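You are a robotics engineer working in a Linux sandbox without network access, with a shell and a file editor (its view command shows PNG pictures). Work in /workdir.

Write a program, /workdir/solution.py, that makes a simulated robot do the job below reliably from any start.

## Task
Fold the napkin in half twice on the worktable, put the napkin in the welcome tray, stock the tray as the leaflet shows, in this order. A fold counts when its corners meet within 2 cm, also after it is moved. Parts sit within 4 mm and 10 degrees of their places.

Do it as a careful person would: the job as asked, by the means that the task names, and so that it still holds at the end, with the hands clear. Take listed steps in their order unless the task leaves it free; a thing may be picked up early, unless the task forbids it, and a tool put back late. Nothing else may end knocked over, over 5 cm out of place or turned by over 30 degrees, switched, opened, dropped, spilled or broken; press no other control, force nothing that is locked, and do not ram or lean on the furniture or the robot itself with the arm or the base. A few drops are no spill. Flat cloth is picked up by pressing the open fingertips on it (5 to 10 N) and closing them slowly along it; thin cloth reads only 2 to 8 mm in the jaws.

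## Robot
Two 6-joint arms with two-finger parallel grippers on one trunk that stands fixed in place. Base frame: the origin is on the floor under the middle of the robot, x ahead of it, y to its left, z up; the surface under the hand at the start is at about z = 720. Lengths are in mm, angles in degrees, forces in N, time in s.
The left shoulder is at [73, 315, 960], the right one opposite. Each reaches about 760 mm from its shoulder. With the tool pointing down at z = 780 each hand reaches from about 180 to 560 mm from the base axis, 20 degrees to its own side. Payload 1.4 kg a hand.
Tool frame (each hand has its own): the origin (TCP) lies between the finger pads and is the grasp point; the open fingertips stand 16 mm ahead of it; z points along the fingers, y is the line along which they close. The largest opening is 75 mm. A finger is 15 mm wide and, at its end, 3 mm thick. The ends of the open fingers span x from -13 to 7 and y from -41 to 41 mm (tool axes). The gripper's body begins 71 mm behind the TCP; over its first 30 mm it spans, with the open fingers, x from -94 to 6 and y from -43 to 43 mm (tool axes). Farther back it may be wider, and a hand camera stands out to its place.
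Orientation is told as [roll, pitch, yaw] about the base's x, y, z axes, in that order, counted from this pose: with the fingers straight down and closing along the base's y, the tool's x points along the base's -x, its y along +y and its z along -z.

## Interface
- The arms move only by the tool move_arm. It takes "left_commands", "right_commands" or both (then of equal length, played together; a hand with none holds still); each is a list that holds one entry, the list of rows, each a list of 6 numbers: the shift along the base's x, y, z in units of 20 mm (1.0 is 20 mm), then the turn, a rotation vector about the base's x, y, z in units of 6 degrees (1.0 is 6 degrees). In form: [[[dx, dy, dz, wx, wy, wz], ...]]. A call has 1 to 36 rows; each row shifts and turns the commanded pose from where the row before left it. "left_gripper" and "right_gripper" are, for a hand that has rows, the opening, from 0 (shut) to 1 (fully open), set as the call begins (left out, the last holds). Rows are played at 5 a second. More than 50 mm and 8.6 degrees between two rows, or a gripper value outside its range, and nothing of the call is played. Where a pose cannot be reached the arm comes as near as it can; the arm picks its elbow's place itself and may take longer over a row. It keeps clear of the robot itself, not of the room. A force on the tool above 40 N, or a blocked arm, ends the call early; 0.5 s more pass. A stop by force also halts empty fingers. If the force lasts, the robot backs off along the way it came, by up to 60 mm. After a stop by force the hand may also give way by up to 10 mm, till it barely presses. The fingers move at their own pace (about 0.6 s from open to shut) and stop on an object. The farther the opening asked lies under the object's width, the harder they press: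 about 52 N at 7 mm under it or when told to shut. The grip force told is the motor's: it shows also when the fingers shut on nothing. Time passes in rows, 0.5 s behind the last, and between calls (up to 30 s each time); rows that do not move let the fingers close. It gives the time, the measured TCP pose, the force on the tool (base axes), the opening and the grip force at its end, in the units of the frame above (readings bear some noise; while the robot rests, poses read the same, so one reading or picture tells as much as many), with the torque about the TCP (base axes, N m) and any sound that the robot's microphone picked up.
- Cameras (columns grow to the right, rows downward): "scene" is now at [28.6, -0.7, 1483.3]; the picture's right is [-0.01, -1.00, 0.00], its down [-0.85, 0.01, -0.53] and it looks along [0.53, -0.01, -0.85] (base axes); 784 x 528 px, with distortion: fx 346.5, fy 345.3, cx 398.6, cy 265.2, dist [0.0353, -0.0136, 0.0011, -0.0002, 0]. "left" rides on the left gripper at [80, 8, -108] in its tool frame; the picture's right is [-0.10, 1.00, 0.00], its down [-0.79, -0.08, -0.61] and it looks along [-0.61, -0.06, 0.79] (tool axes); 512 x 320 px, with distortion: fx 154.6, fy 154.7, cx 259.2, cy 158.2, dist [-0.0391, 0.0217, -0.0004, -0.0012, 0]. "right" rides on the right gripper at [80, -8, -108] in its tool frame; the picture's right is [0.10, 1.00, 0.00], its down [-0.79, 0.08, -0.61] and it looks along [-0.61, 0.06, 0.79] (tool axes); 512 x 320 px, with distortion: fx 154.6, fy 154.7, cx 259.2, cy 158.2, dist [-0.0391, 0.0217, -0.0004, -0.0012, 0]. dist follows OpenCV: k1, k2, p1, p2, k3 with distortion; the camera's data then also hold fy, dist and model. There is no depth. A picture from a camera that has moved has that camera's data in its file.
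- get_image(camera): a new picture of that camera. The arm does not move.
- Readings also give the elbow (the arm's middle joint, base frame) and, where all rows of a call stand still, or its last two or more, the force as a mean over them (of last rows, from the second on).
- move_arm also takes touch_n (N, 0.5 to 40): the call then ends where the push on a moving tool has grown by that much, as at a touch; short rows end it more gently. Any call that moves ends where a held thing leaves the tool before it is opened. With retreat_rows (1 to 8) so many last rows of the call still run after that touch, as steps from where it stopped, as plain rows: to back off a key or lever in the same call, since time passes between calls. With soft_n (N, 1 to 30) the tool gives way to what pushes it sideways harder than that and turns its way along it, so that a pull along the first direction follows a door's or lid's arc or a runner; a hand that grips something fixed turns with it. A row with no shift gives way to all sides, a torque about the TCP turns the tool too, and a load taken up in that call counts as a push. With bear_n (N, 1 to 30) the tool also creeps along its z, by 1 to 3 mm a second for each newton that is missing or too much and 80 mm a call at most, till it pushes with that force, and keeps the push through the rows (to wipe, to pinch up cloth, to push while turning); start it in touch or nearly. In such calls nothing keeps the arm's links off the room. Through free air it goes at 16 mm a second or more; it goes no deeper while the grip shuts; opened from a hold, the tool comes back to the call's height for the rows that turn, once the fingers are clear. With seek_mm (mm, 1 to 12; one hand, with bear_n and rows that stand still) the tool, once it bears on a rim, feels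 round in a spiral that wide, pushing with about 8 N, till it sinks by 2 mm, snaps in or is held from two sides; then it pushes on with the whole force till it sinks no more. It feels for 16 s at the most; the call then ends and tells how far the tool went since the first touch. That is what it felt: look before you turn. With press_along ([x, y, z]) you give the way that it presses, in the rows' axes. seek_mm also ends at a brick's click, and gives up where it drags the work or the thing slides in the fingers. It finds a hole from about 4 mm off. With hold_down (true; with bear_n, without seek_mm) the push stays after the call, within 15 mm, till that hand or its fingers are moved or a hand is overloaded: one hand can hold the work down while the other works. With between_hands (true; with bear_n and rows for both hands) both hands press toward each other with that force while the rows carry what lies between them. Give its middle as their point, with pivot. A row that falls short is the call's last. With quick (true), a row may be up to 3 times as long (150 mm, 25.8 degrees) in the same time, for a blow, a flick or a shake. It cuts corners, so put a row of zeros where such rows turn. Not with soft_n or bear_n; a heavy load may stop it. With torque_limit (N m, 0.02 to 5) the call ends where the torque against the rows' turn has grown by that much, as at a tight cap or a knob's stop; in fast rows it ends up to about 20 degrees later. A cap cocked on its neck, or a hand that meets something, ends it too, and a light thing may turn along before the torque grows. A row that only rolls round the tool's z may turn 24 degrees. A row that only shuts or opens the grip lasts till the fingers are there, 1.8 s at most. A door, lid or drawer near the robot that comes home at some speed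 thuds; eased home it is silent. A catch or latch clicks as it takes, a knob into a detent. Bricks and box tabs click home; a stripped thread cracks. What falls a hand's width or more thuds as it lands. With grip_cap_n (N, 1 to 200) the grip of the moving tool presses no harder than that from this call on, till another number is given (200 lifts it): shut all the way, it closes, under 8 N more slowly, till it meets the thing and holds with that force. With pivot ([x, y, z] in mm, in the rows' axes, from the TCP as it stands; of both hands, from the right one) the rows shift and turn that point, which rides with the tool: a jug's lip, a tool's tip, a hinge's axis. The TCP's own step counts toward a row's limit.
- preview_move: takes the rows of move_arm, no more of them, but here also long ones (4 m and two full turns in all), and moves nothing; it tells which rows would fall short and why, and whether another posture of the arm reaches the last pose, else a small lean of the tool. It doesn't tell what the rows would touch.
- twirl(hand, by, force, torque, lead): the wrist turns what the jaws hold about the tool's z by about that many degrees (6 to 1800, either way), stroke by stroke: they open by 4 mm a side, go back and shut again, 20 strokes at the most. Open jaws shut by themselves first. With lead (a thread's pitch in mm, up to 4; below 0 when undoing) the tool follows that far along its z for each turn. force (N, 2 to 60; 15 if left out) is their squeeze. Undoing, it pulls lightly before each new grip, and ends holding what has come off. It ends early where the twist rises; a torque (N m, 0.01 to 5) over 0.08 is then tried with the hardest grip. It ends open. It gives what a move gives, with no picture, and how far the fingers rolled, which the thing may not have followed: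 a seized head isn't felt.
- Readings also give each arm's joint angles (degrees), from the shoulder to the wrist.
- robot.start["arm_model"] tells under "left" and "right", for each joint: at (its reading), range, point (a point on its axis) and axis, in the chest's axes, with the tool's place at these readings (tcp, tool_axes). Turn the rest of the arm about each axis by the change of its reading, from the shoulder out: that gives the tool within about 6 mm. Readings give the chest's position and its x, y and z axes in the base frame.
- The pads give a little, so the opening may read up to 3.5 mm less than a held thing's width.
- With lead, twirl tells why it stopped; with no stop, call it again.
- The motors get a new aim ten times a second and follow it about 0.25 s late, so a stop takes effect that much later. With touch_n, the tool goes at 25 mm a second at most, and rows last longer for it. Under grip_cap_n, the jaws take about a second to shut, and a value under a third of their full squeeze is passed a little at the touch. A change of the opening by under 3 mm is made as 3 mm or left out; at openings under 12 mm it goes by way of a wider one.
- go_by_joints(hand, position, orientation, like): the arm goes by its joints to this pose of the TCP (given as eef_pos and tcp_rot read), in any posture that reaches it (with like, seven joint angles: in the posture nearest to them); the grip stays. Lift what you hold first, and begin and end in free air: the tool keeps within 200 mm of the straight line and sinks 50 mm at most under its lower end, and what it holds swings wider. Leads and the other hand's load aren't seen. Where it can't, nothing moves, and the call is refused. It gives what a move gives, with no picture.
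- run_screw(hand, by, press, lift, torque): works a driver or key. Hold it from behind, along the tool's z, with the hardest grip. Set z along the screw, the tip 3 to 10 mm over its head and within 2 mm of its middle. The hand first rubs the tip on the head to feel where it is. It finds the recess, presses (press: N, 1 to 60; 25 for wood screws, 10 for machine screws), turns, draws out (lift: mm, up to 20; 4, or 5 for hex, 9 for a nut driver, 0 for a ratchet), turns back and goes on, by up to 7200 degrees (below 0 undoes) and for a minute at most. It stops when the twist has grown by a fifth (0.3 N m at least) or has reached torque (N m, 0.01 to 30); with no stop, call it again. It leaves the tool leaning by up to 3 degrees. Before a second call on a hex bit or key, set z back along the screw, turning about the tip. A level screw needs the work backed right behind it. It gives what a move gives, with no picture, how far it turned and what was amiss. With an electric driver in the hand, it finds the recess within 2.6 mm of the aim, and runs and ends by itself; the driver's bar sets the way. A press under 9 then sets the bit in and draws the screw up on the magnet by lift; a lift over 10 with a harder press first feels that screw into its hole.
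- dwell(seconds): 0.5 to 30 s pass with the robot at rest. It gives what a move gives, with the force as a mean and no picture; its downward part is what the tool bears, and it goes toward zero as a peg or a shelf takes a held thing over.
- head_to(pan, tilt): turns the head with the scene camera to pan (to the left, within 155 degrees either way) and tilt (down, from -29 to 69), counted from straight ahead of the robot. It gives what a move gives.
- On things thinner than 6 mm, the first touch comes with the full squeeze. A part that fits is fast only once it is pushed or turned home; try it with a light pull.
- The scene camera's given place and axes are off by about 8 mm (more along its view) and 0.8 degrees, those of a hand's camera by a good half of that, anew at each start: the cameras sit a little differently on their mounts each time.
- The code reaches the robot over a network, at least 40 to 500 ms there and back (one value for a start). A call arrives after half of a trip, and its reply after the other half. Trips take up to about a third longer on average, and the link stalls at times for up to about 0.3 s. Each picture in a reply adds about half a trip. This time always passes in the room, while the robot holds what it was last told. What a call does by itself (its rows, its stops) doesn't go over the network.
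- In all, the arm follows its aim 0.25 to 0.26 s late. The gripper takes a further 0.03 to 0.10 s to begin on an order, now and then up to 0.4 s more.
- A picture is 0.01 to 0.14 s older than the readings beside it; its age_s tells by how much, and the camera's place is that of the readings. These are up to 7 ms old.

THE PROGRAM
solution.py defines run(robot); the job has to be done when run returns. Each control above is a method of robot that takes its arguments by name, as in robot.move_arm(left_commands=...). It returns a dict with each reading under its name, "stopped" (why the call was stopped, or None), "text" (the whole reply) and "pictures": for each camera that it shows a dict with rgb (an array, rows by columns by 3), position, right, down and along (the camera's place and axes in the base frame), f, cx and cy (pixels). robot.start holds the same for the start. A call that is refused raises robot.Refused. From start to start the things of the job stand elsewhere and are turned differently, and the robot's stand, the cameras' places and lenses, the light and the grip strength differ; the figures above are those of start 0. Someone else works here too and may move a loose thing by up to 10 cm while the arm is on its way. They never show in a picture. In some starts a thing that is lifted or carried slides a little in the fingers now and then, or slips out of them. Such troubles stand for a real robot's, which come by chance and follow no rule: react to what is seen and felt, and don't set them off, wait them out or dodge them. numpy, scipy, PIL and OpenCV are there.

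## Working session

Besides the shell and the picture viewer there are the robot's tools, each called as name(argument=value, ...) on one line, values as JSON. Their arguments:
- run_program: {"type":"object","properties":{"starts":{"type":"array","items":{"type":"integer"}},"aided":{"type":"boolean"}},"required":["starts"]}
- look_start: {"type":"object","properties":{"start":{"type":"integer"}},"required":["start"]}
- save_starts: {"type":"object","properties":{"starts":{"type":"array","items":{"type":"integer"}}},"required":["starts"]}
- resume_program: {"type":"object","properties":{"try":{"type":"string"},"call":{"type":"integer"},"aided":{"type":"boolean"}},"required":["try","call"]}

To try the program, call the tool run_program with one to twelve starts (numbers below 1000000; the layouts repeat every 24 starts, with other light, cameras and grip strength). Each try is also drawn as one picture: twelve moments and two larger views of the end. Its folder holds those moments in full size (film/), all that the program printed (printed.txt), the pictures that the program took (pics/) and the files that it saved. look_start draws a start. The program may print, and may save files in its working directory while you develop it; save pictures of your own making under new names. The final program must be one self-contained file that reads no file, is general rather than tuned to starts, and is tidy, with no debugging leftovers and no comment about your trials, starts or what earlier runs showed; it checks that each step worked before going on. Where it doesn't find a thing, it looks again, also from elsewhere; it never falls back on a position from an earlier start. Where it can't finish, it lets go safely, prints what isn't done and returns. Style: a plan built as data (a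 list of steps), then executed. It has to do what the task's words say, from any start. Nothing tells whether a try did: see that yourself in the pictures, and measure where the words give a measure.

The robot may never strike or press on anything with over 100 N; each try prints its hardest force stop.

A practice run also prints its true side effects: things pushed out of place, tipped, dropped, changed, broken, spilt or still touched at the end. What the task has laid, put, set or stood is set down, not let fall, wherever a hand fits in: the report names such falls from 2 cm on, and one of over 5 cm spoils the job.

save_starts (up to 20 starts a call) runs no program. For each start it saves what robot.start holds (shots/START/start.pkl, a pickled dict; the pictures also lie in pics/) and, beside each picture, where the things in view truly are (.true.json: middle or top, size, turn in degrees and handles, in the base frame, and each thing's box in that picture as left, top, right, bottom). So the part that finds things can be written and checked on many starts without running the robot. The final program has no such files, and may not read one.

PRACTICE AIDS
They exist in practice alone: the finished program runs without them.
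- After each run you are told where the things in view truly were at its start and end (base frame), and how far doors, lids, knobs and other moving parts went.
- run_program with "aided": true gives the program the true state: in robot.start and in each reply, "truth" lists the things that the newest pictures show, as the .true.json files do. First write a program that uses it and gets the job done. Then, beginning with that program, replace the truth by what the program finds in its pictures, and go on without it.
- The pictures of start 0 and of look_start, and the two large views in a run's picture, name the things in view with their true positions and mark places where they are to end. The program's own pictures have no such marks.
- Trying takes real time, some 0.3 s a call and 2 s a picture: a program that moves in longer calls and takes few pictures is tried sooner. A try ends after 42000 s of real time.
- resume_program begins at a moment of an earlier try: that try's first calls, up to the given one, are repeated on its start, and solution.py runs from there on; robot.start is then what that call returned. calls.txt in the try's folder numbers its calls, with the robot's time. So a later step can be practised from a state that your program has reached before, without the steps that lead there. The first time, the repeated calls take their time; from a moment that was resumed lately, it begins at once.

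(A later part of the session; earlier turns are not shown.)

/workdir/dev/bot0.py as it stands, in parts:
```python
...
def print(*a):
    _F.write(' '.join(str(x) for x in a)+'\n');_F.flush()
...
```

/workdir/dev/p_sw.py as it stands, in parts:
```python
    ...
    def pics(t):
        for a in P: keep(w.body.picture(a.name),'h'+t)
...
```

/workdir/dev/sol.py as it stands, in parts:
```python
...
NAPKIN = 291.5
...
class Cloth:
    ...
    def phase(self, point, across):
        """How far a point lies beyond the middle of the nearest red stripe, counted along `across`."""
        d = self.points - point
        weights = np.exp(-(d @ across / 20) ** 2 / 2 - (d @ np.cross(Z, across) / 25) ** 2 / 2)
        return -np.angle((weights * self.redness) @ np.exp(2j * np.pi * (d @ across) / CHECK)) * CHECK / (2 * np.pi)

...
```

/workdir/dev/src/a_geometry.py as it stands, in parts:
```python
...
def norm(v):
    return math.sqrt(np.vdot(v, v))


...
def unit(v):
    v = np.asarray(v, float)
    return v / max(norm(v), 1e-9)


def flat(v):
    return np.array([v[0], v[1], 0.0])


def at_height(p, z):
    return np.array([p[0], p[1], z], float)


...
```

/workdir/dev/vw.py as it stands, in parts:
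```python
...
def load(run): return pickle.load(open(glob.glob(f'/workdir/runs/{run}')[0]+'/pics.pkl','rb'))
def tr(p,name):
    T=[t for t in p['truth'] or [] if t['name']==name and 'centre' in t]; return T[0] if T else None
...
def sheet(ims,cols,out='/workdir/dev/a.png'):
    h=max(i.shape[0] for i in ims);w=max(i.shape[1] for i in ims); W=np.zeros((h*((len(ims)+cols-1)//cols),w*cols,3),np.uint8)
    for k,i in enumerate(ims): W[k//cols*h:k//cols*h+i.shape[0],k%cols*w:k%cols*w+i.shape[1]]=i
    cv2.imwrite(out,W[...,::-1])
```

View /workdir/dev/a.png

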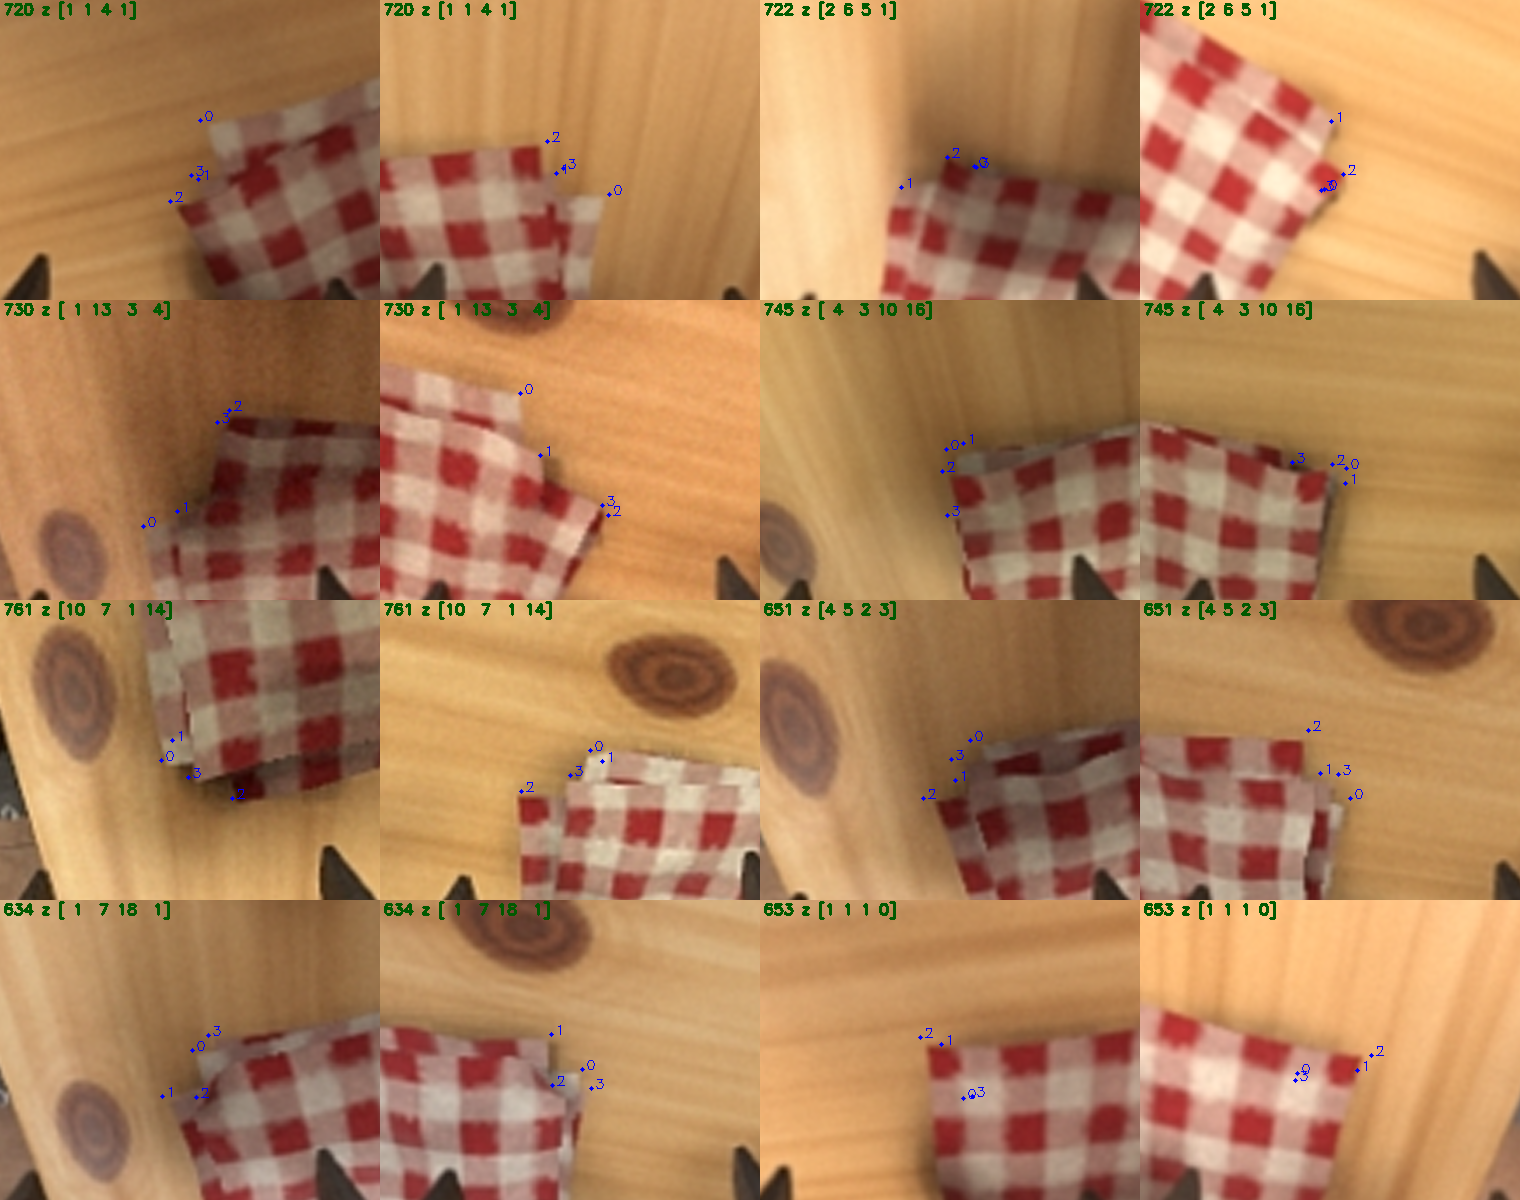

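```bash
cd /workdir/dev; cat > t114.py <<'E'
from vw import *
ims=[]
for r in ['072_start624','073_start624']:
    for p in load(r):
        if p['tag'] in('left','right'):
            print(r,p['tag'],p.get('what'),p.get('opening'),p.get('fit'))
            if p.get('what') in('pressed',None) and r[:3]=='073': ims.append(p['view'].rgb.copy())
for r in ['074_start730']:
    for p in load(r):
        if p['tag'] in('left','right') and 114<=p['n']<=115: ims.append(p['view'].rgb.copy())
sheet(ims[:9],3)
E
python t114.py
```

```text
072_start624 left None 71.5 0.8006500601768494
072_start624 right None 72.0 0.8594207763671875
072_start624 left pressed 71.5 None
072_start624 right pressed 72.0 None
072_start624 left shut 6.0 None
072_start624 right shut 6.5 None
072_start624 left lifted 2.5 None
072_start624 right lifted 2.8 None
072_start624 left hang 2.5 None
072_start624 right hang 2.8 None
072_start624 left down 2.5 None
072_start624 right down 2.8 None
073_start624 left None 43.8 0.7917999029159546
073_start624 right None 72.0 0.7606542110443115
073_start624 left pressed 43.8 None
073_start624 right pressed 72.0 None
073_start624 left shut 2.2 None
073_start624 right shut 6.8 None
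073_start624 left lifted 2.0 None
073_start624 right lifted 2.8 None
073_start624 left hang 2.0 None
073_start624 right hang 2.8 None
073_start624 left down 2.0 None
073_start624 right down 2.8 None
```

View /workdir/dev/a.png

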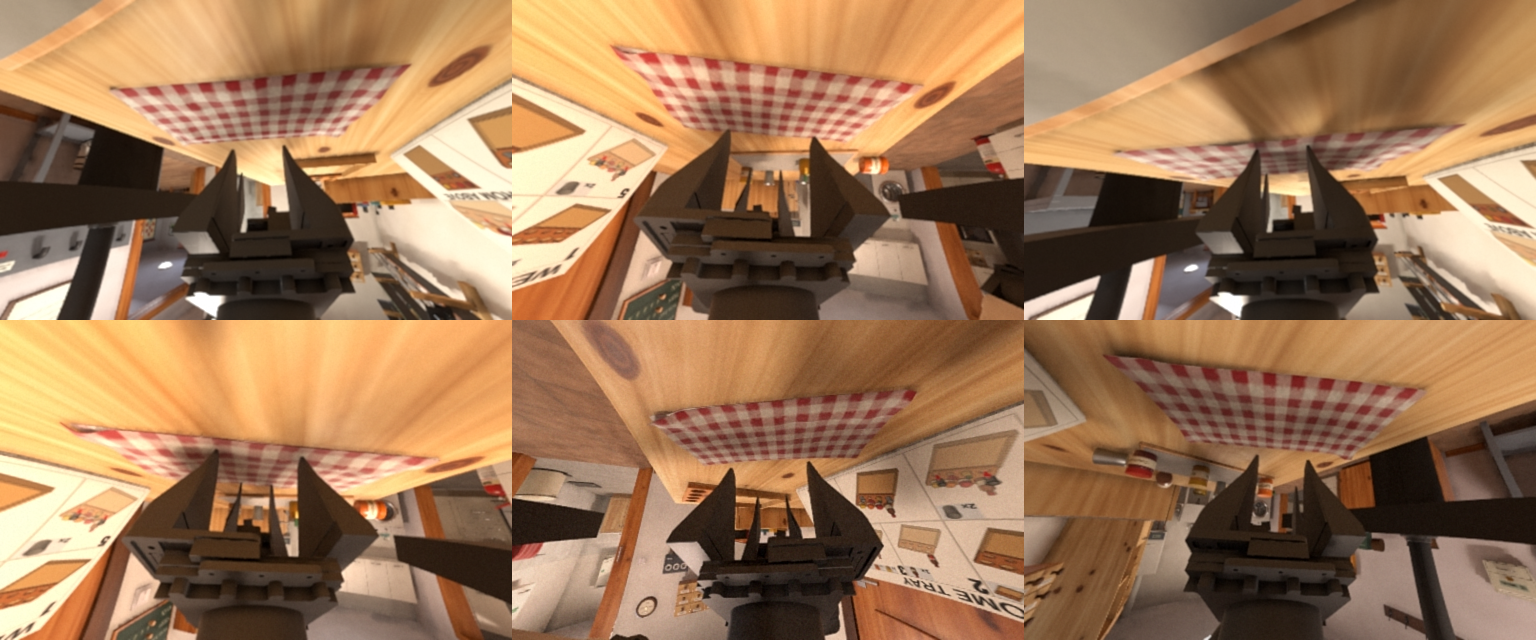

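```bash
cd /workdir/dev; cp -r src src_old12; cat > t115.py <<'E'
from vw import *
import os
np.set_printoptions(precision=1,suppress=True,linewidth=220)
# phase of the true middle in flat states, counted from corner 0's side
E=[]
for d in sorted(glob.glob('/workdir/runs/074_*')+glob.glob('/workdir/runs/067_*')):
    for p in pickle.load(open(d+'/pics.pkl','rb')):
        if p.get('what') in('spread',) and p['cloth'].area>.88*NAPKIN**2 and p['cloth'].points is not None:
            oc=np.array(tr(p,'napkin')['own_corners'],float); c=p['cloth']
            for i,j,k in ((0,1,3),(3,2,0),(0,3,1),(1,2,0)):
                if norm(oc[i]-oc[j])>289 and max(oc[i,2],oc[j,2])<724:
                    u=unit(flat(oc[j]-oc[i])); m=at_height((oc[i]+oc[j])/2+25*unit(oc[k]-oc[i]),720); E.append((i,j,c.phase(m,u),abs(u[0])>.7,norm(oc[i]-oc[j]),np.sign(u[np.abs(u).argmax()])))
E=np.array(E)
for i,j in ((0,1),(3,2),(0,3),(1,2)):
    e=E[(E[:,0]==i)&(E[:,1]==j)]; print(i,j,len(e),np.median(e[:,2]),e[:,2],e[:,3]*10+e[:,5])
print(np.median(E[:,4]))
E
python t115.py
```

```text
0 1 10 -5.410704475094003 [-7.  -4.  -3.2 -3.2 -5.  -6.2 -5.8 -5.7 -6.9 -5.1] [-1. -1.  9.  9.  9.  1. -1. -1.  9. -1.]
3 2 3 -8.706394620672185 [-10.4  -5.9  -8.7] [-1.  1.  9.]
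0 3 3 -7.765250423060048 [-7.8 -7.8 -6.6] [11. 11.  9.]
1 2 2 -6.9135195681176596 [-9.6 -4.2] [-1.  9.]
294.00680264238787
```

```bash
cd /workdir/dev; wc -l src/*.py; cat build.py; cat src/k_hands.py
```

```text
   231 src/a_geometry.py
   160 src/b_table.py
   363 src/c_arms.py
    48 src/d_room.py
   289 src/e_models.py
   293 src/f_things.py
   164 src/g_cloth.py
   200 src/k_hands.py
   479 src/m_napkin.py
   434 src/p_parts.py
  2661 total
import glob,sys
src='\n\n'.join(open(f).read() for f in sorted(glob.glob('/workdir/dev/src/*.py')))
open('/workdir/dev/sol.py','w').write(src)
if 'final' in sys.argv: open('/workdir/solution.py','w').write(src)
# ---------------------------------------------------------------- moving about

# The point of the shut fingers that touches the table.
NIB = np.array([5.0, 0.0, 13.0])
TRAVEL_Z = 880.0
ARM_GAP = 24.0
HEAD_POSES = [(0, 58), (0, 53), (-8, 60), (8, 60)]


def nib_of(pose):
    return pose[0] + pose[1] @ NIB


def by_nib(point, R):
    return point - R @ NIB, R


class Worker:
    """The robot at its table: pictures, and ways through the room."""

    def __init__(self, robot):
        self.body = Body(robot)
        self.left, self.right = self.arms = self.body.arms
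        self.head = self.table = self.tray = self.board = self.leaflet = self.cloth = None
        self.wanted, self.loose, self.seated = [], [], {}

    @property
    def parts(self):
        return self.loose + [Part(kind, Tray.seat(self.tray.rack, pocket)) for pocket, kind in self.seated.items()]

    def things(self, but=None):
        return [solid for thing in [self.tray, self.board, self.leaflet] + self.parts if thing is not but for solid in thing.solids()]

    def solids(self, but=None):
        return furniture(self.table) + self.things(but) if self.tray else []

    def floor(self, points):
        return np.maximum(self.board.floor(points), self.tray.floor(points))

    def covered(self, eye):
        """The cells of the map that the large things hide from a point."""
        return grow(hidden(eye, self.table, [self.tray.hull] + self.board.solids() + self.leaflet.solids()), 3)

    def other(self, arm):
        return self.right if arm is self.left else self.left

    def room(self, arm, q, opening):
        """How far an arm is from the things around it, and all of it but the fingers from the table."""
        middles, radii = arm.shape(q, opening)
        return min(clearance((middles, radii), self.solids()), (middles[:, 2] - radii)[2 * len(FINGER):].min() - TABLE_Z)

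    def leaned(self, arm, point, R, margin=7.0, least=-30, room=-1e3, opening=30.0):
        """The pose with the nib at a point, leaned outward from `R` as little as reach and room allow."""
        axis = np.cross(unit(flat(point) - arm.chain.base), Z)
        for lean in sorted(range(least, 90, 5), key=abs):
            pose = by_nib(point, turn(np.radians(lean) * axis) @ R)
            q = arm.joints(pose, margin=margin)
            if q is not None and (room < 0 or self.room(arm, q, opening) > room):
                return pose
        raise Trouble(f'the {arm.name} hand cannot reach {point.round()}')

    @staticmethod
    def gap(poses, opening):
        """How far hands at these poses are from each other."""
        shapes = [arm.shape(arm.joints(pose, margin=1), opening) for arm, pose in poses.items()]
        return gap_between(*shapes) if len(shapes) > 1 else np.inf

    def raised(self, arm, pose, by):
        for margin, room in ((5.0, 10.0), (3.0, -1e3)):
            with contextlib.suppress(Trouble):
                return self.leaned(arm, nib_of(pose) + by * Z, pose[1], margin, room=room)
        q = arm.joints(pose, -5)
        return arm.to_true(arm.chain.pose(arm.chain.nearest(arm.to_read(shifted(pose, by * Z)), arm.q if q is None else q)))

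    def tracks_apart(self, tracks):
        """Whether the arms keep clear of each other when they follow these tracks together."""
        shapes = []
        for arm in self.arms:
            track = tracks.get(arm, np.array([arm.q, arm.q]))
            marks = arm.effort(track, 40)
            shapes.append([arm.shape(q, arm.opening) for q in resampled(track, marks, np.linspace(0, marks[-1], 16))])
        gaps = [gap_between(*two) for two in zip(*shapes)]
        return min(gaps) > min(ARM_GAP + 12, gaps[0], gaps[-1]) - 4

    def way_over(self, arm, goal, aside):
        """A joint track to a pose, over everything that stands on the table, that comes in from `aside` mm to the arm's side."""
        ends = [arm.pose, goal] + [self.leaned(arm, nib_of(goal) + aside * arm.side * Y, goal[1], 3.0)] * (aside > 0)
        for extra in (0, 40, 80, 130, 180):
            start, end, *beside = [self.raised(arm, pose, max(TRAVEL_Z + extra - nib_of(pose)[2], 0)) for pose in ends]
            over = arm.along_joints(*[arm.joints(pose, margin=1) for pose in (start, *beside, end)])
            if min(clearance(arm.shape(q, FULL_OPENING), self.solids()) for q in over[min(2, len(over) - 1)::2]) > 12:
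                break
        down = [arm.joints(blend(end, goal, t), margin=1) for t in (0.5, 1)]
        return arm.along_joints(*over[1:], *[q for q in down if q is not None])

    def part_hands(self):
        """Moves the hands apart, one at a time, where they block each other."""
        for arm, attempt in itertools.product(self.arms, range(3)):
            other, moves = self.other(arm), []
            for way in map(unit, itertools.product((-1, 0, 1), (0, arm.side), (0, 1))):
                pose = shifted(arm.pose, 35 * way)
                q = arm.joints(pose)
                if q is not None and way.any() and clearance(arm.shape(q, arm.opening), self.solids()) > 3:
                    moves.append((gap_between(arm.shape(q, arm.opening), other.shape(other.q, other.opening)), q))
            for _, q in sorted(moves, key=lambda move: -move[0])[:5]:
                if not self.body.play({arm: arm.along_joints(q)}, pace=15):
                    break

    def travel(self, goals, grips=None):
        try:
            self.go_over(goals, grips)
        except Trouble:
            self.part_hands()
            self.go_over(goals, grips)

    def go_over(self, goals, grips):
        """Takes hands to poses by their joints."""
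        low = [arm for arm in goals if nib_of(arm.pose)[2] < TRAVEL_Z - 15]
        if low:
            self.body.move({arm: [self.raised(arm, arm.pose, TRAVEL_Z - nib_of(arm.pose)[2])] for arm in low}, rest=0)
        for aside in (0, 80, 160):
            tracks = {arm: self.way_over(arm, goal, aside) for arm, goal in goals.items()}
            if self.tracks_apart(tracks):
                return self.body.follow(tracks, pace=40, grips=grips)
            for a, b in itertools.permutations(goals, 2):
                if self.tracks_apart({a: tracks[a]}) and self.tracks_apart({a: tracks[a][[-1, -1]], b: tracks[b]}):
                    for arm in (a, b):
                        self.body.follow({arm: tracks[arm]}, pace=40, grips=grips)
                    return None
        self.body.move({arm: [self.leaned(arm, nib_of(arm.pose) + 120 * arm.side * Y, arm.pose[1], 3.0)] for arm in goals})
        self.body.follow({arm: self.way_over(arm, goal, 160) for arm, goal in goals.items()}, pace=40, grips=grips)

    @staticmethod
    def parking(*arms):
        """The goals that take hands out of the head's view of the table."""
        goals = {arm: (np.array([150, arm.side * 555, 1000.0]), tool(arm.side * 70, 10)) for arm in arms}
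        return {arm: goal for arm, goal in goals.items() if norm(goal[0] - arm.pose[0]) > 40}

    def park(self):
        if self.parking(*self.arms):
            self.travel(self.parking(*self.arms))

    def overview(self):
        return self.body.picture('scene').placed(self.head.p, self.head.R)

    def look(self, arm):
        return self.body.look(arm, self.table, self.covered(arm.view_from(arm.pose, arm.camera).p))

    def survey(self, kinds):
        """Maps the table, finds the things on it, and lets the arms learn where they truly are."""
        self.wanted = list(kinds)
        self.park()
        for pan, tilt in HEAD_POSES:
            try:
                self.body.call('head_to', pan=pan, tilt=tilt)
                self.head, middle = level_on_table(self.body.picture('scene'))
                self.table = TableMap(middle)
                self.table.add(self.head, self.table.known)
                self.find_large_things(self.head)
                break
            except Trouble as trouble:
                complaint = trouble
        else:
            raise complaint
        self.table.known &= ~self.covered(self.head.p)
        self.observe()
        middle = self.cloth.middle if self.cloth else np.r_[self.table.low[0] + 200, 0, 0]
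        for back, aside, heights, yaw in ((90, 135, [900], 25), (40, 135, [890], -10), (100, 125, [800, 840, 890], -20)):
            goals = {}
            for arm, z in itertools.product(self.arms, heights):
                if arm not in goals or self.room(arm, arm.joints(goals[arm]), FULL_OPENING) < 25:
                    goals[arm] = self.leaned(arm, at_height(middle + [-back, arm.side * aside, 0], z), tool(-arm.side * yaw))
            self.travel(goals)
            for arm in self.arms:
                self.look(arm)

    def find_large_things(self, view):
        behind = np.any([np.zeros(view.rgb.shape[:2], bool)] + [part.pixels(view) for part in self.parts], axis=0)
        leaflet = Leaflet.find(Votes(view, self.table), self.table, self.leaflet, behind)
        votes = Votes(view, self.table, ignored=silhouette(view, leaflet.solids()))
        self.leaflet, self.board, self.tray = leaflet, Board.find(votes, self.table, self.board, behind), Tray.find(votes, self.table, self.tray, behind)

    def observe(self):
        """Parks the hands and brings what is known of the things up to date with a head picture."""
        self.park()
        view = self.overview()
        self.find_large_things(view)
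        self.table.add(view, self.covered(view.p))
        self.cloth = find_cloth(view, self.table, grow(hidden(view.p, self.table, self.things()), 1))
        ignored = grow(silhouette(view, self.leaflet.solids()), 1)
        for part in self.parts[len(self.loose):]:
            ignored |= grow(part.pixels(view), 1)
        if self.cloth:
            ignored |= grow(cv2.fillPoly(np.zeros(ignored.shape, np.uint8), [np.round(view.project(self.cloth.outline)).astype(np.int32)], 1), 2)
        felt, known = grow(silhouette(view, self.board.solids()), 1), self.loose
        for mask in (ignored | silhouette(view, [self.tray.hull]), ignored):
            self.loose = find_parts(Votes(view, self.table, 22, mask, felt), self.table, self.floor, self.wanted, known)
            if not self.seated or all(part.score > SURE / 2 for part in self.loose):
                break
        self.cloth = find_cloth(view, self.table, grow(hidden(view.p, self.table, self.things()), 1))
```

```bash
cd /workdir/dev; cat src/p_parts.py
```

```text
# ---------------------------------------------------------------- handling the parts

# Points of the pads that may meet a part, the best first.
PADS = np.array([[-1.0, 0, 0], [1, 0, 8], [4, 0, 11]])
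LEANS = [*range(-65, 66, 5), *range(-150, -79, 10), *range(80, 151, 10)]
ANY_SPIN = range(0, 360, 10)
POCKET_DEPTH = RACK_Z - BED_Z


@dataclass(eq=False)
class Hold:
    """How a part sits in the fingers: the pose of its foot in the tool's frame, and the point of the pads that meets it."""
    kind: Kind
    foot: tuple
    pad: np.ndarray
    width: float
    cost: float

    def tool_at(self, pose, spin=0):
        R = pose[1] @ turn(math.radians(spin) * Z) @ self.foot[1].T
        return pose[0] - R @ self.foot[0], R

    def part_at(self, pose):
        return Part(self.kind, (pose[0] + pose[1] @ self.foot[0], pose[1] @ self.foot[1]))

    def tilt_cost(self, pose):
        return min((np.degrees(np.arccos(clamp(-self.tool_at(pose, spin)[1][2, 2]))) / 40) ** 2 for spin in range(0, 360, 90))

    def spheres(self, pose):
        """Spheres round the part for a pose of the tool."""
        radius, (p, R) = max(self.kind.widest, self.width / 2, 16), self.part_at(pose).pose
        heights = np.linspace(radius / 2, self.kind.height - radius / 2, int(self.kind.height / radius) + 1)
        return p + heights[:, None] * R[:, 2], np.full(len(heights), 1.12 * radius)

    def closed_at(self, meant, pose):
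        """The hold that comes of shutting the fingers at `pose` instead of the pose that was meant."""
        S = turn(turn_of(pose[1].T @ meant[1]) * Y)
        return replace(self, foot=(S @ self.foot[0] + (meant[0] - pose[0]) @ pose[1] * [1, 0, 1], S @ self.foot[1]))

    def is_like(self, other):
        return self.kind is other.kind and self.width == other.width and angle_between(self.foot[1], other.foot[1]) < 25

    def seen(self, pose, view, hidden_by):
        """The hold as a picture shows it, for the part may have slid between the pads."""
        middle, part, fits = pose[0] + pose[1] @ self.pad, self.part_at(pose), []
        lever = (middle - part.pose[0]) @ part.pose[1]
        edges = self.kind.edges(part.seen_from(view)) - [lever, 0 * Z]
        for slid in (0, -7, 7, -14, 14):
            (p, R), fit = fit_edges(view, edges, (middle + slid * part.pose[1][:, 2], part.pose[1]), np.array([2.5, 1.5, 2.5, 3, 3, 3]),
                                    pose[1], (5, 4, 3, 2, 1.5, 1.5), hidden_by)
            fits.append((fit - abs(slid) / 70, (pose[1].T @ (p - R @ lever - pose[0]), pose[1].T @ R)))
            if fits[0][0] > 0.62:
                break
        fit, foot = max(fits, key=lambda f: f[0])
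        HOOK('inhand', self, foot, fit, view, pose, hidden_by)
        return replace(self, foot=foot) if fit > 0.35 else self


@functools.cache
def holds(kind):
    return [Hold(kind, (pad - height * R[2], R.T), pad, width, 0.5 * min(i, 1) + 0.5 * k)
            for (i, (height, width, yaw)), (k, pad) in itertools.product(enumerate(kind.grips), enumerate(PADS))
            for R in ([tool(0, 0, -90), tool(0, 0, 90)] if yaw is None else [tool(yaw, lean) for lean in LEANS])]


def above(pose, by):
    """A tool's pose drawn back upward, along the pads."""
    return shifted(pose, by * unit(Z - pose[1][2, 1] * pose[1][:, 1]))


def spins_of(kind):
    """The turns about its axis that leave a part as it is."""
    return (0, 180) if kind.slab else ANY_SPIN


@dataclass
class Reach:
    """A hand at a part, with the opening that it has room for."""
    pose: tuple
    opening: float
    cost: float


@dataclass
class Goal:
    """A pose for a part, the turns about its axis that will do as well, and its pocket if it is in one."""
    pose: tuple
    spins: range
    cost: float = 0.0
    pocket: int = None


@dataclass
class Move:
    arm: Arm
    hold: Hold
    pick: Reach
    goal: Goal
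    cost: float


class PartWork(Worker):
    """Taking parts, standing them up, handing them over by way of the table and setting them into their pockets."""

    failed_holds = ()

    def reach(self, arm, hold, pose, spins, solids, spares=(24, 14, 8), margin=6.0):
        """The best way for a hand to come down with a hold at a part's pose, or None. `margin` is kept from joint ends and things."""
        choices, best = [], None
        for spin in spins:
            p, R = hold.tool_at(pose, spin)
            if abs(R[2, 1]) < 0.52 and R[2, 2] < -0.4 and arm.chain.solve((p, R), -6) is not None:
                q = arm.joints((p, R), margin)
                if q is not None:
                    tilt = np.degrees(np.arccos(clamp(-R[2, 2])))
                    sight = np.linspace(p + 25 * Z + R @ arm.camera.p, pose[0] + 45 * Z, 7), np.zeros(7)
                    blind = max(26 - clearance(sight, solids), 0) / 14
                    choices.append(((tilt / 40) ** 2 + (R[2, 1] / 0.25) ** 2 + (q[5] / 1.7) ** 4 + (q[4] / 2 - 0.785) ** 2 + blind ** 2, q, (p, R)))
        for cost, q, at in sorted(choices, key=lambda choice: choice[0]):
            if best and cost > best.cost:
                break
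            for k, spare in enumerate(spares) if arm.joints(above(at, 50), margin / 2) is not None else ():
                room = self.room_above(arm, q, at, hold.width + spare, solids)
                total = cost + 0.5 * k + (max(16 - room, 0) / 7) ** 2
                if room > margin - 1 and (not best or total < best.cost):
                    best = Reach(at, hold.width + spare, total)
                if room > 16:
                    break
        return best

    @staticmethod
    def room_above(arm, q, pose, opening, solids):
        """How much room a hand has on its way down to a pose. The fingers need less than the rest."""
        (middles, radii), n = arm.shape(q, opening), 2 * len(FINGER)
        over_table = middles[:, 2] - radii - TABLE_Z
        room = min(over_table[n:].min() - 3, 4 + 3 * over_table[:n].min())
        radii = np.r_[radii[:n] - 3, radii[n:]]
        way = np.vstack([middles + above(pose, by)[0] - pose[0] for by in (0, 20, 50)])
        return room if room < 0 else min(room, clearance((way, np.tile(radii, 3)), solids))

    def reach_goal(self, arm, hold, goal, solids, margin=6.0):
        return self.reach(arm, hold, goal.pose, goal.spins, solids, (16, 8), margin)

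    def hold_cost(self, hold):
        return hold.cost + 1.5 * sum(map(hold.is_like, self.failed_holds))

    def plan(self, arms, part, goals, useful=lambda pose: True):
        """A cheap move that takes a part to one of the goals, where its pose is `useful`; None if there is none."""
        solids, moves = self.solids(part), []
        for arm in arms if goals else ():
            wanted = len(moves) + 3
            for hold in sorted(holds(part.kind), key=lambda hold: self.hold_cost(hold) + hold.tilt_cost(part.pose) + hold.tilt_cost(goals[0].pose)):
                pick = hold.tilt_cost(goals[0].pose) < 3 and self.reach(arm, hold, part.pose, spins_of(part.kind), solids)
                for goal in goals if pick else ():
                    put = self.reach_goal(arm, hold, goal, solids)
                    if put and useful(hold.part_at(put.pose).pose):
                        fixed = replace(goal, pose=hold.part_at(put.pose).pose, spins=spins_of(part.kind) if goal.spins is ANY_SPIN else goal.spins)
                        moves.append(Move(arm, hold, pick, fixed, self.hold_cost(hold) + pick.cost + put.cost + goal.cost))
                        break
                if len(moves) >= wanted:
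                    break
        return min(moves, key=lambda move: move.cost, default=None)

    def spots(self, wish, part=None, count=10, apart=45):
        """Free spots of the table with their costs, roomy ones near a wished point first."""
        points = self.table.points[25:190:8, 40:-40:8].reshape(-1, 3) + 15 * Z
        room = np.min([solid.distance(points - 10 * Z) for solid in self.things(part) + [self.tray.hull]], axis=0)
        if self.cloth:
            outline = self.cloth.outline[:, :2].astype(np.float32)
            room = np.minimum(room, [-cv2.pointPolygonTest(outline, tuple(p[:2]), True) for p in points])
        costs = np.linalg.norm(points[:, :2] - wish[:2], axis=1) / 150 + (np.maximum(90 - room, 0) / 35) ** 2 + 1e3 * (room < 38)
        found = []
        for i in np.argsort(costs):
            if len(found) < count and costs[i] < 1e3 and all(norm(flat(points[i] - other)) > apart for _, other in found):
                found.append((costs[i], at_height(points[i], TABLE_Z)))
        return found

    @property
    def middle(self):
        """The place on the table that both hands reach best."""
        return np.array([self.table.low[0] + 105, 0, TABLE_Z])

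    def standing_goals(self, wish, part=None, **options):
        return [Goal((spot, np.eye(3)), ANY_SPIN, cost) for cost, spot in self.spots(wish, part, **options)]

    def lying_goals(self, kind, wish, part=None):
        return [Goal((p[0], R), spins_of(kind), cost) for cost, spot in self.spots(wish, part, 3, 70) for yaw in range(0, 360, 30)
                for p, R in [resting(kind, True, self.floor)(spot[None], yaw)]]

    def next_move(self, part, pocket):
        """The move that brings a part nearest to its pocket."""
        kind, solids = part.kind, self.solids(part)
        seat = Goal(Tray.seat(self.tray.rack, pocket), spins_of(kind), pocket=pocket)
        fitting = (hold for hold in sorted(holds(kind), key=lambda hold: hold.cost + 2 * hold.tilt_cost(seat.pose))
                   if self.reach_goal(self.right, hold, seat, solids))
        onward = list(itertools.islice(fitting, 12))
        if not onward:
            raise Trouble(f'the pocket for the {kind.name} is out of reach')

        def goes_on(pose):
            return any(self.reach(self.right, hold, pose, spins_of(kind), solids) for hold in onward)

        def stands_up(pose):
            return self.plan(self.arms, replace(part, pose=pose), standing[:3])

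        def moves():
            direct = None if part.lying else self.plan([self.right], part, [seat])
            if direct and (direct.pick.cost < 1.2 or norm(flat(part.middle - self.middle)) < 110):
                yield direct
            yield self.plan(self.arms, part, standing, goes_on) or direct
            yield self.plan(self.arms, part, self.standing_goals(self.middle + 150 * Y, part, count=16, apart=80) * part.lying)
            yield self.plan(self.arms, part, self.lying_goals(kind, self.middle + [40, 60, 0], part) * part.lying, stands_up)

        standing = self.standing_goals(self.middle, part)
        return next(filter(None, moves()), None)

    def way_aside(self, part, wish):
        """A move that takes a part to a free spot near a point."""
        return (self.plan(self.arms, part, self.standing_goals(wish, part))
                or self.plan(self.arms, part, self.lying_goals(part.kind, wish, part) * part.lying))

    def sight(self, arm, part):
        """Looks at a loose part from above and corrects what is known of it."""
        view, hand = self.look(arm), arm.own_pixels()
        others = np.any([hand & False] + [other.pixels(view) for other in self.parts if other is not part
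                                          and norm(other.middle - part.middle) < 120], axis=0)
        votes = Votes(view, self.table, 45, hand | others & ~part.pixels(view), grow(silhouette(view, self.board.solids()), 2))
        seen = close_sighting(votes, part, self.floor, hand)
        HOOK('sight', part, seen, view)
        if seen.score * seen.fit < 200:
            raise Trouble(f'the {part.kind.name} is not where it was seen')
        part.pose = seen.pose
        if seen.pose[1][2, 2] > 0.993:
            part.pose = seen.middle - seen.kind.height / 2 * Z, turn(np.radians(bearing(seen.pose[1][:, 0])) * Z)

    def pick(self, part, move, planner):
        """Takes a part for a move, or for a new one from the planner if it lies differently. Returns the arm and the goal."""
        for _ in range(4):
            arm, hovered = move.arm, move.pick.pose
            self.travel({arm: self.raised(arm, above(hovered, 50), 15), **self.parking(self.other(arm))}, dict.fromkeys(self.arms, FULL_OPENING))
            self.sight(arm, part)
            near = [spin for spin in spins_of(part.kind) if angle_between(move.hold.tool_at(part.pose, spin)[1], hovered[1]) < 25]
            pick = self.reach(arm, move.hold, part.pose, near, self.solids(part), margin=4)
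            if pick and norm(pick.pose[0] - hovered[0]) < 30:
                break
            move = first([planner()], f'no hand can take the {part.kind.name}')
        else:
            raise Trouble(f'the {part.kind.name} is seen differently each time')
        self.body.move({arm: [above(pick.pose, 45)]}, pace=14, grips={arm: pick.opening})
        self.body.move({arm: [above(pick.pose, 1)]}, pace=10)
        self.body.settle({arm: pick.pose}, within=1.5, rounds=2, upright=1.0, degrees=2.5)
        HOOK('atpick', arm, pick, move)
        self.failed_holds += (move.hold,)
        if norm(arm.pose[0] - pick.pose[0]) > 9:
            raise Trouble(f'the hand does not get to the {part.kind.name}')
        hold = move.hold.closed_at(pick.pose, arm.pose)
        self.body.grip({arm: 0}, rows=8, grip_cap_n=part.kind.squeeze)
        arm.hold = hold
        self.check_hold(arm)
        self.loose.remove(part)
        return arm, move.goal

    @staticmethod
    def check_hold(arm):
        hold = arm.hold
        if not (max(hold.width - 5.5, 1.5) < arm.opening < hold.width + 4 and arm.squeeze > 2):
            arm.hold = None
            raise Trouble(f'the {hold.kind.name} is not in the fingers')

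    def low_way(self, arm, goal):
        """A joint track that takes a held part to a pose, no higher than it must go to clear the things."""
        hold, solids = arm.hold, self.solids()

        def spheres(q):
            return tuple(map(np.concatenate, zip(arm.shape(q, hold.width), hold.spheres(arm.to_true(arm.chain.pose(q))))))

        def at_level(q, level, least=-1e3):
            for _ in range(2):
                middles, radii = spheres(q)
                p, R = arm.to_true(arm.chain.pose(q))
                try:
                    q = arm.joints(self.leaned(arm, nib_of((p, R)) + max(level - (middles[:, 2] - radii).min(), least) * Z, R, 3.0), 1)
                except Trouble:
                    break
            return q

        end = first([arm.joints(goal, 1)], f'the {arm.name} hand cannot reach {goal[0].round()}')
        for level in TABLE_Z + np.array([8, 25, 42, 60, 80, 110, 150, 200]):
            a, b = at_level(arm.q, level, 0), at_level(end, level, 0)
            over = [a] + [at_level(q, level) for q in np.linspace(a, b, int(np.abs(b - a).max() / 0.12) + 3)[1:-1]] + [b]
            if all(clearance(spheres(q), solids) > 7 for q in over):
                break
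        HOOK('level', level - TABLE_Z)
        rise, fall = (self.joints_between(arm, *ends) for ends in ((arm.q, a), (b, end)))
        return arm.along_joints(*rise, *over, *fall, end)

    @staticmethod
    def joints_between(arm, a, b):
        between = (arm.chain.solve(blend(arm.chain.pose(a), arm.chain.pose(b), t), 1) for t in (0.25, 0.5, 0.75))
        return [q for q in between if q is not None]

    def see_hold(self, arm, view):
        nearer = [part.pixels(view) for part in self.parts if norm(part.middle - view.p) < norm(arm.pose[0] - view.p)]
        arm.hold = arm.hold.seen(arm.pose, view, np.any(nearer + [arm.own_pixels()], axis=0))

    def bring_over(self, arm, goal, height):
        """Carries the held part to above a goal, and looks how it sits in the fingers there. Returns the picture and the part's pose to be."""
        for _ in range(3):
            put = first([self.reach_goal(arm, arm.hold, goal, self.solids(), 1.0)], f'the {arm.hold.kind.name} cannot be set down as it is held')
            pose = arm.hold.part_at(put.pose).pose
            self.body.follow({arm: self.low_way(arm, shifted(put.pose, height * Z))}, pace=24, rest=2)
            self.check_hold(arm)
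            view = self.look(arm)
            self.see_hold(arm, view)
            again = self.reach(arm, arm.hold, pose, [0], self.solids(), (16, 8), 1.0)
            if again and angle_between(again.pose[1], put.pose[1]) < 10:
                return view, pose, again.opening
        raise Trouble(f'the {arm.hold.kind.name} keeps turning in the fingers')

    def release(self, arm, opening):
        arm.hold = None
        self.body.grip({arm: opening}, rows=4)
        self.body.move({arm: [self.raised(arm, arm.pose, 25), self.raised(arm, arm.pose, 65)]}, pace=12)

    def set_down(self, arm, goal):
        _, pose, opening = self.bring_over(arm, goal, 22)
        self.body.move({arm: [shifted(arm.hold.tool_at(pose), 4 * Z)]}, pace=6)
        self.body.bear_down(arm, 2.0, 6)
        HOOK('set', arm, pose)
        part = arm.hold.part_at(arm.pose)
        self.loose.append(replace(part, pose=(at_height(part.pose[0], pose[0][2]), pose[1])))
        self.release(arm, opening)

    def aim(self, arm, rack, pocket, spin, view, shifts=(0,)):
        """The rack's pose in a picture, and the tool's pose that seats the held part."""
        held = arm.hold.part_at(arm.pose).pixels(view)
        behind = np.any([arm.own_pixels(), held] + [Part(kind, Tray.seat(rack, k)).pixels(view) for k, kind in self.seated.items()], axis=0)
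        rack, fit = self.tray.rack_seen(view, rack, grow(behind, 1), shifts)
        HOOK('rack', rack, fit, view, behind)
        if fit < 0.4:
            raise Trouble('the tray is not where it was seen')
        return rack, arm.hold.tool_at(Tray.seat(rack, pocket), spin)

    def glance(self, arm):
        """A hand's picture as seen from where the hand is believed to be."""
        return arm.view_from(arm.pose, self.body.picture(arm.name))

    def insert(self, arm, goal):
        """Sets the held part into its pocket, guided by pictures that show both."""
        view, pose, opening = self.bring_over(arm, goal, POCKET_DEPTH + 20)
        kind, pocket, spin = arm.hold.kind, goal.pocket, bearing(pose[1][:, 0]) - self.tray.yaw
        rack, at = self.aim(arm, self.tray.rack, pocket, spin, view, (0, -10, 10))
        for attempt in range(4):
            over = shifted(at, (POCKET_DEPTH + 3) * Z)
            self.body.move({arm: [over]}, pace=6)
            for _ in range(3):
                self.body.settle({arm: over}, within=0.6, rounds=3, upright=0.3, degrees=2.0)
                view = self.glance(arm)
                self.see_hold(arm, view)
                rack, at = self.aim(arm, rack, pocket, spin, view)
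                over = shifted(at, (POCKET_DEPTH + 3) * Z)
                off = arm.hold.part_at(arm.pose).pose[0] - Tray.seat(rack, pocket)[0]
                HOOK('off', off, arm)
                if norm(flat(off)) < 0.8:
                    break
            self.body.move({arm: [at]}, pace=4, rest=2, push={arm: -3.0 * Z}, pressing=True)
            HOOK('down', arm, at)
            if arm.pose[0][2] > at[0][2] + 4.5 and attempt:
                reply = self.body.bear_down(arm, 8.0, 2, seek_mm=4)
                HOOK('seek', arm, at, reply)
            self.check_hold(arm)
            if arm.pose[0][2] < at[0][2] + 4.5:
                break
        else:
            raise Trouble(f'the {kind.name} does not go into its pocket')
        self.release(arm, opening)
        HOOK('seated', arm, kind, rack, pocket)
        self.wanted.remove(kind)
        self.seated[pocket] = kind

    def rid_of(self, arm):
        """Empties a hand after a mishap."""
        try:
            if arm.hold:
                self.check_hold(arm)
                self.body.move({arm: [self.raised(arm, arm.pose, 15)]}, pace=8)
                goals = self.standing_goals(self.middle) + self.lying_goals(arm.hold.kind, self.middle)
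                self.set_down(arm, first((goal for goal in goals if self.reach_goal(arm, arm.hold, goal, self.solids())), 'no place'))
        except Trouble:
            if arm.hold:
                lowest = (arm.hold.spheres(arm.pose)[0][:, 2].min() - arm.hold.kind.widest / 2 - TABLE_Z)
                self.body.play({arm: arm.along_line(shifted(arm.pose, -lowest * Z))}, pace=6, touch_n=8)
        if nib_of(arm.pose)[2] < TRAVEL_Z - 40:
            self.release(arm, min(arm.opening + 16, FULL_OPENING))

    def make(self, part, planner):
        """Makes the move that a planner gives for a part. Tells whether there was one."""
        move = planner()
        if not move:
            return False
        try:
            arm, goal = self.pick(part, move, planner)
            (self.set_down if goal.pocket is None else self.insert)(arm, goal)
            self.failed_holds = ()
        except Trouble:
            for arm in self.arms:
                self.rid_of(arm)
            raise
        return True

    def make_room(self, place, but=None):
        """Takes the part that is nearest to a place, of those that can be taken, out of the way."""
        wish = np.array([self.table.low[0] + 130, 400, TABLE_Z])
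        for part in sorted(self.loose, key=lambda part: norm(part.middle - place))[:4]:
            if part is not but and self.make(part, functools.partial(self.way_aside, part, wish)):
                return
        raise Trouble('nothing can be taken out of the way')

    def stock(self, kind, pocket):
        """Brings a part of a kind into its pocket."""
        complaint = Trouble(f'the {kind.name} does not get into its pocket')
        for _ in range(10):
            try:
                self.observe()
                part = min((part for part in self.loose if part.kind is kind), key=lambda part: norm(part.middle - self.middle), default=None)
                first([part], f'the {kind.name} is not seen')
                if not self.make(part, functools.partial(self.next_move, part, pocket)):
                    self.make_room(part.middle, part)
            except Trouble as trouble:
                complaint = trouble
                HOOK('trouble', trouble)
            if pocket in self.seated:
                return
        raise complaint
```

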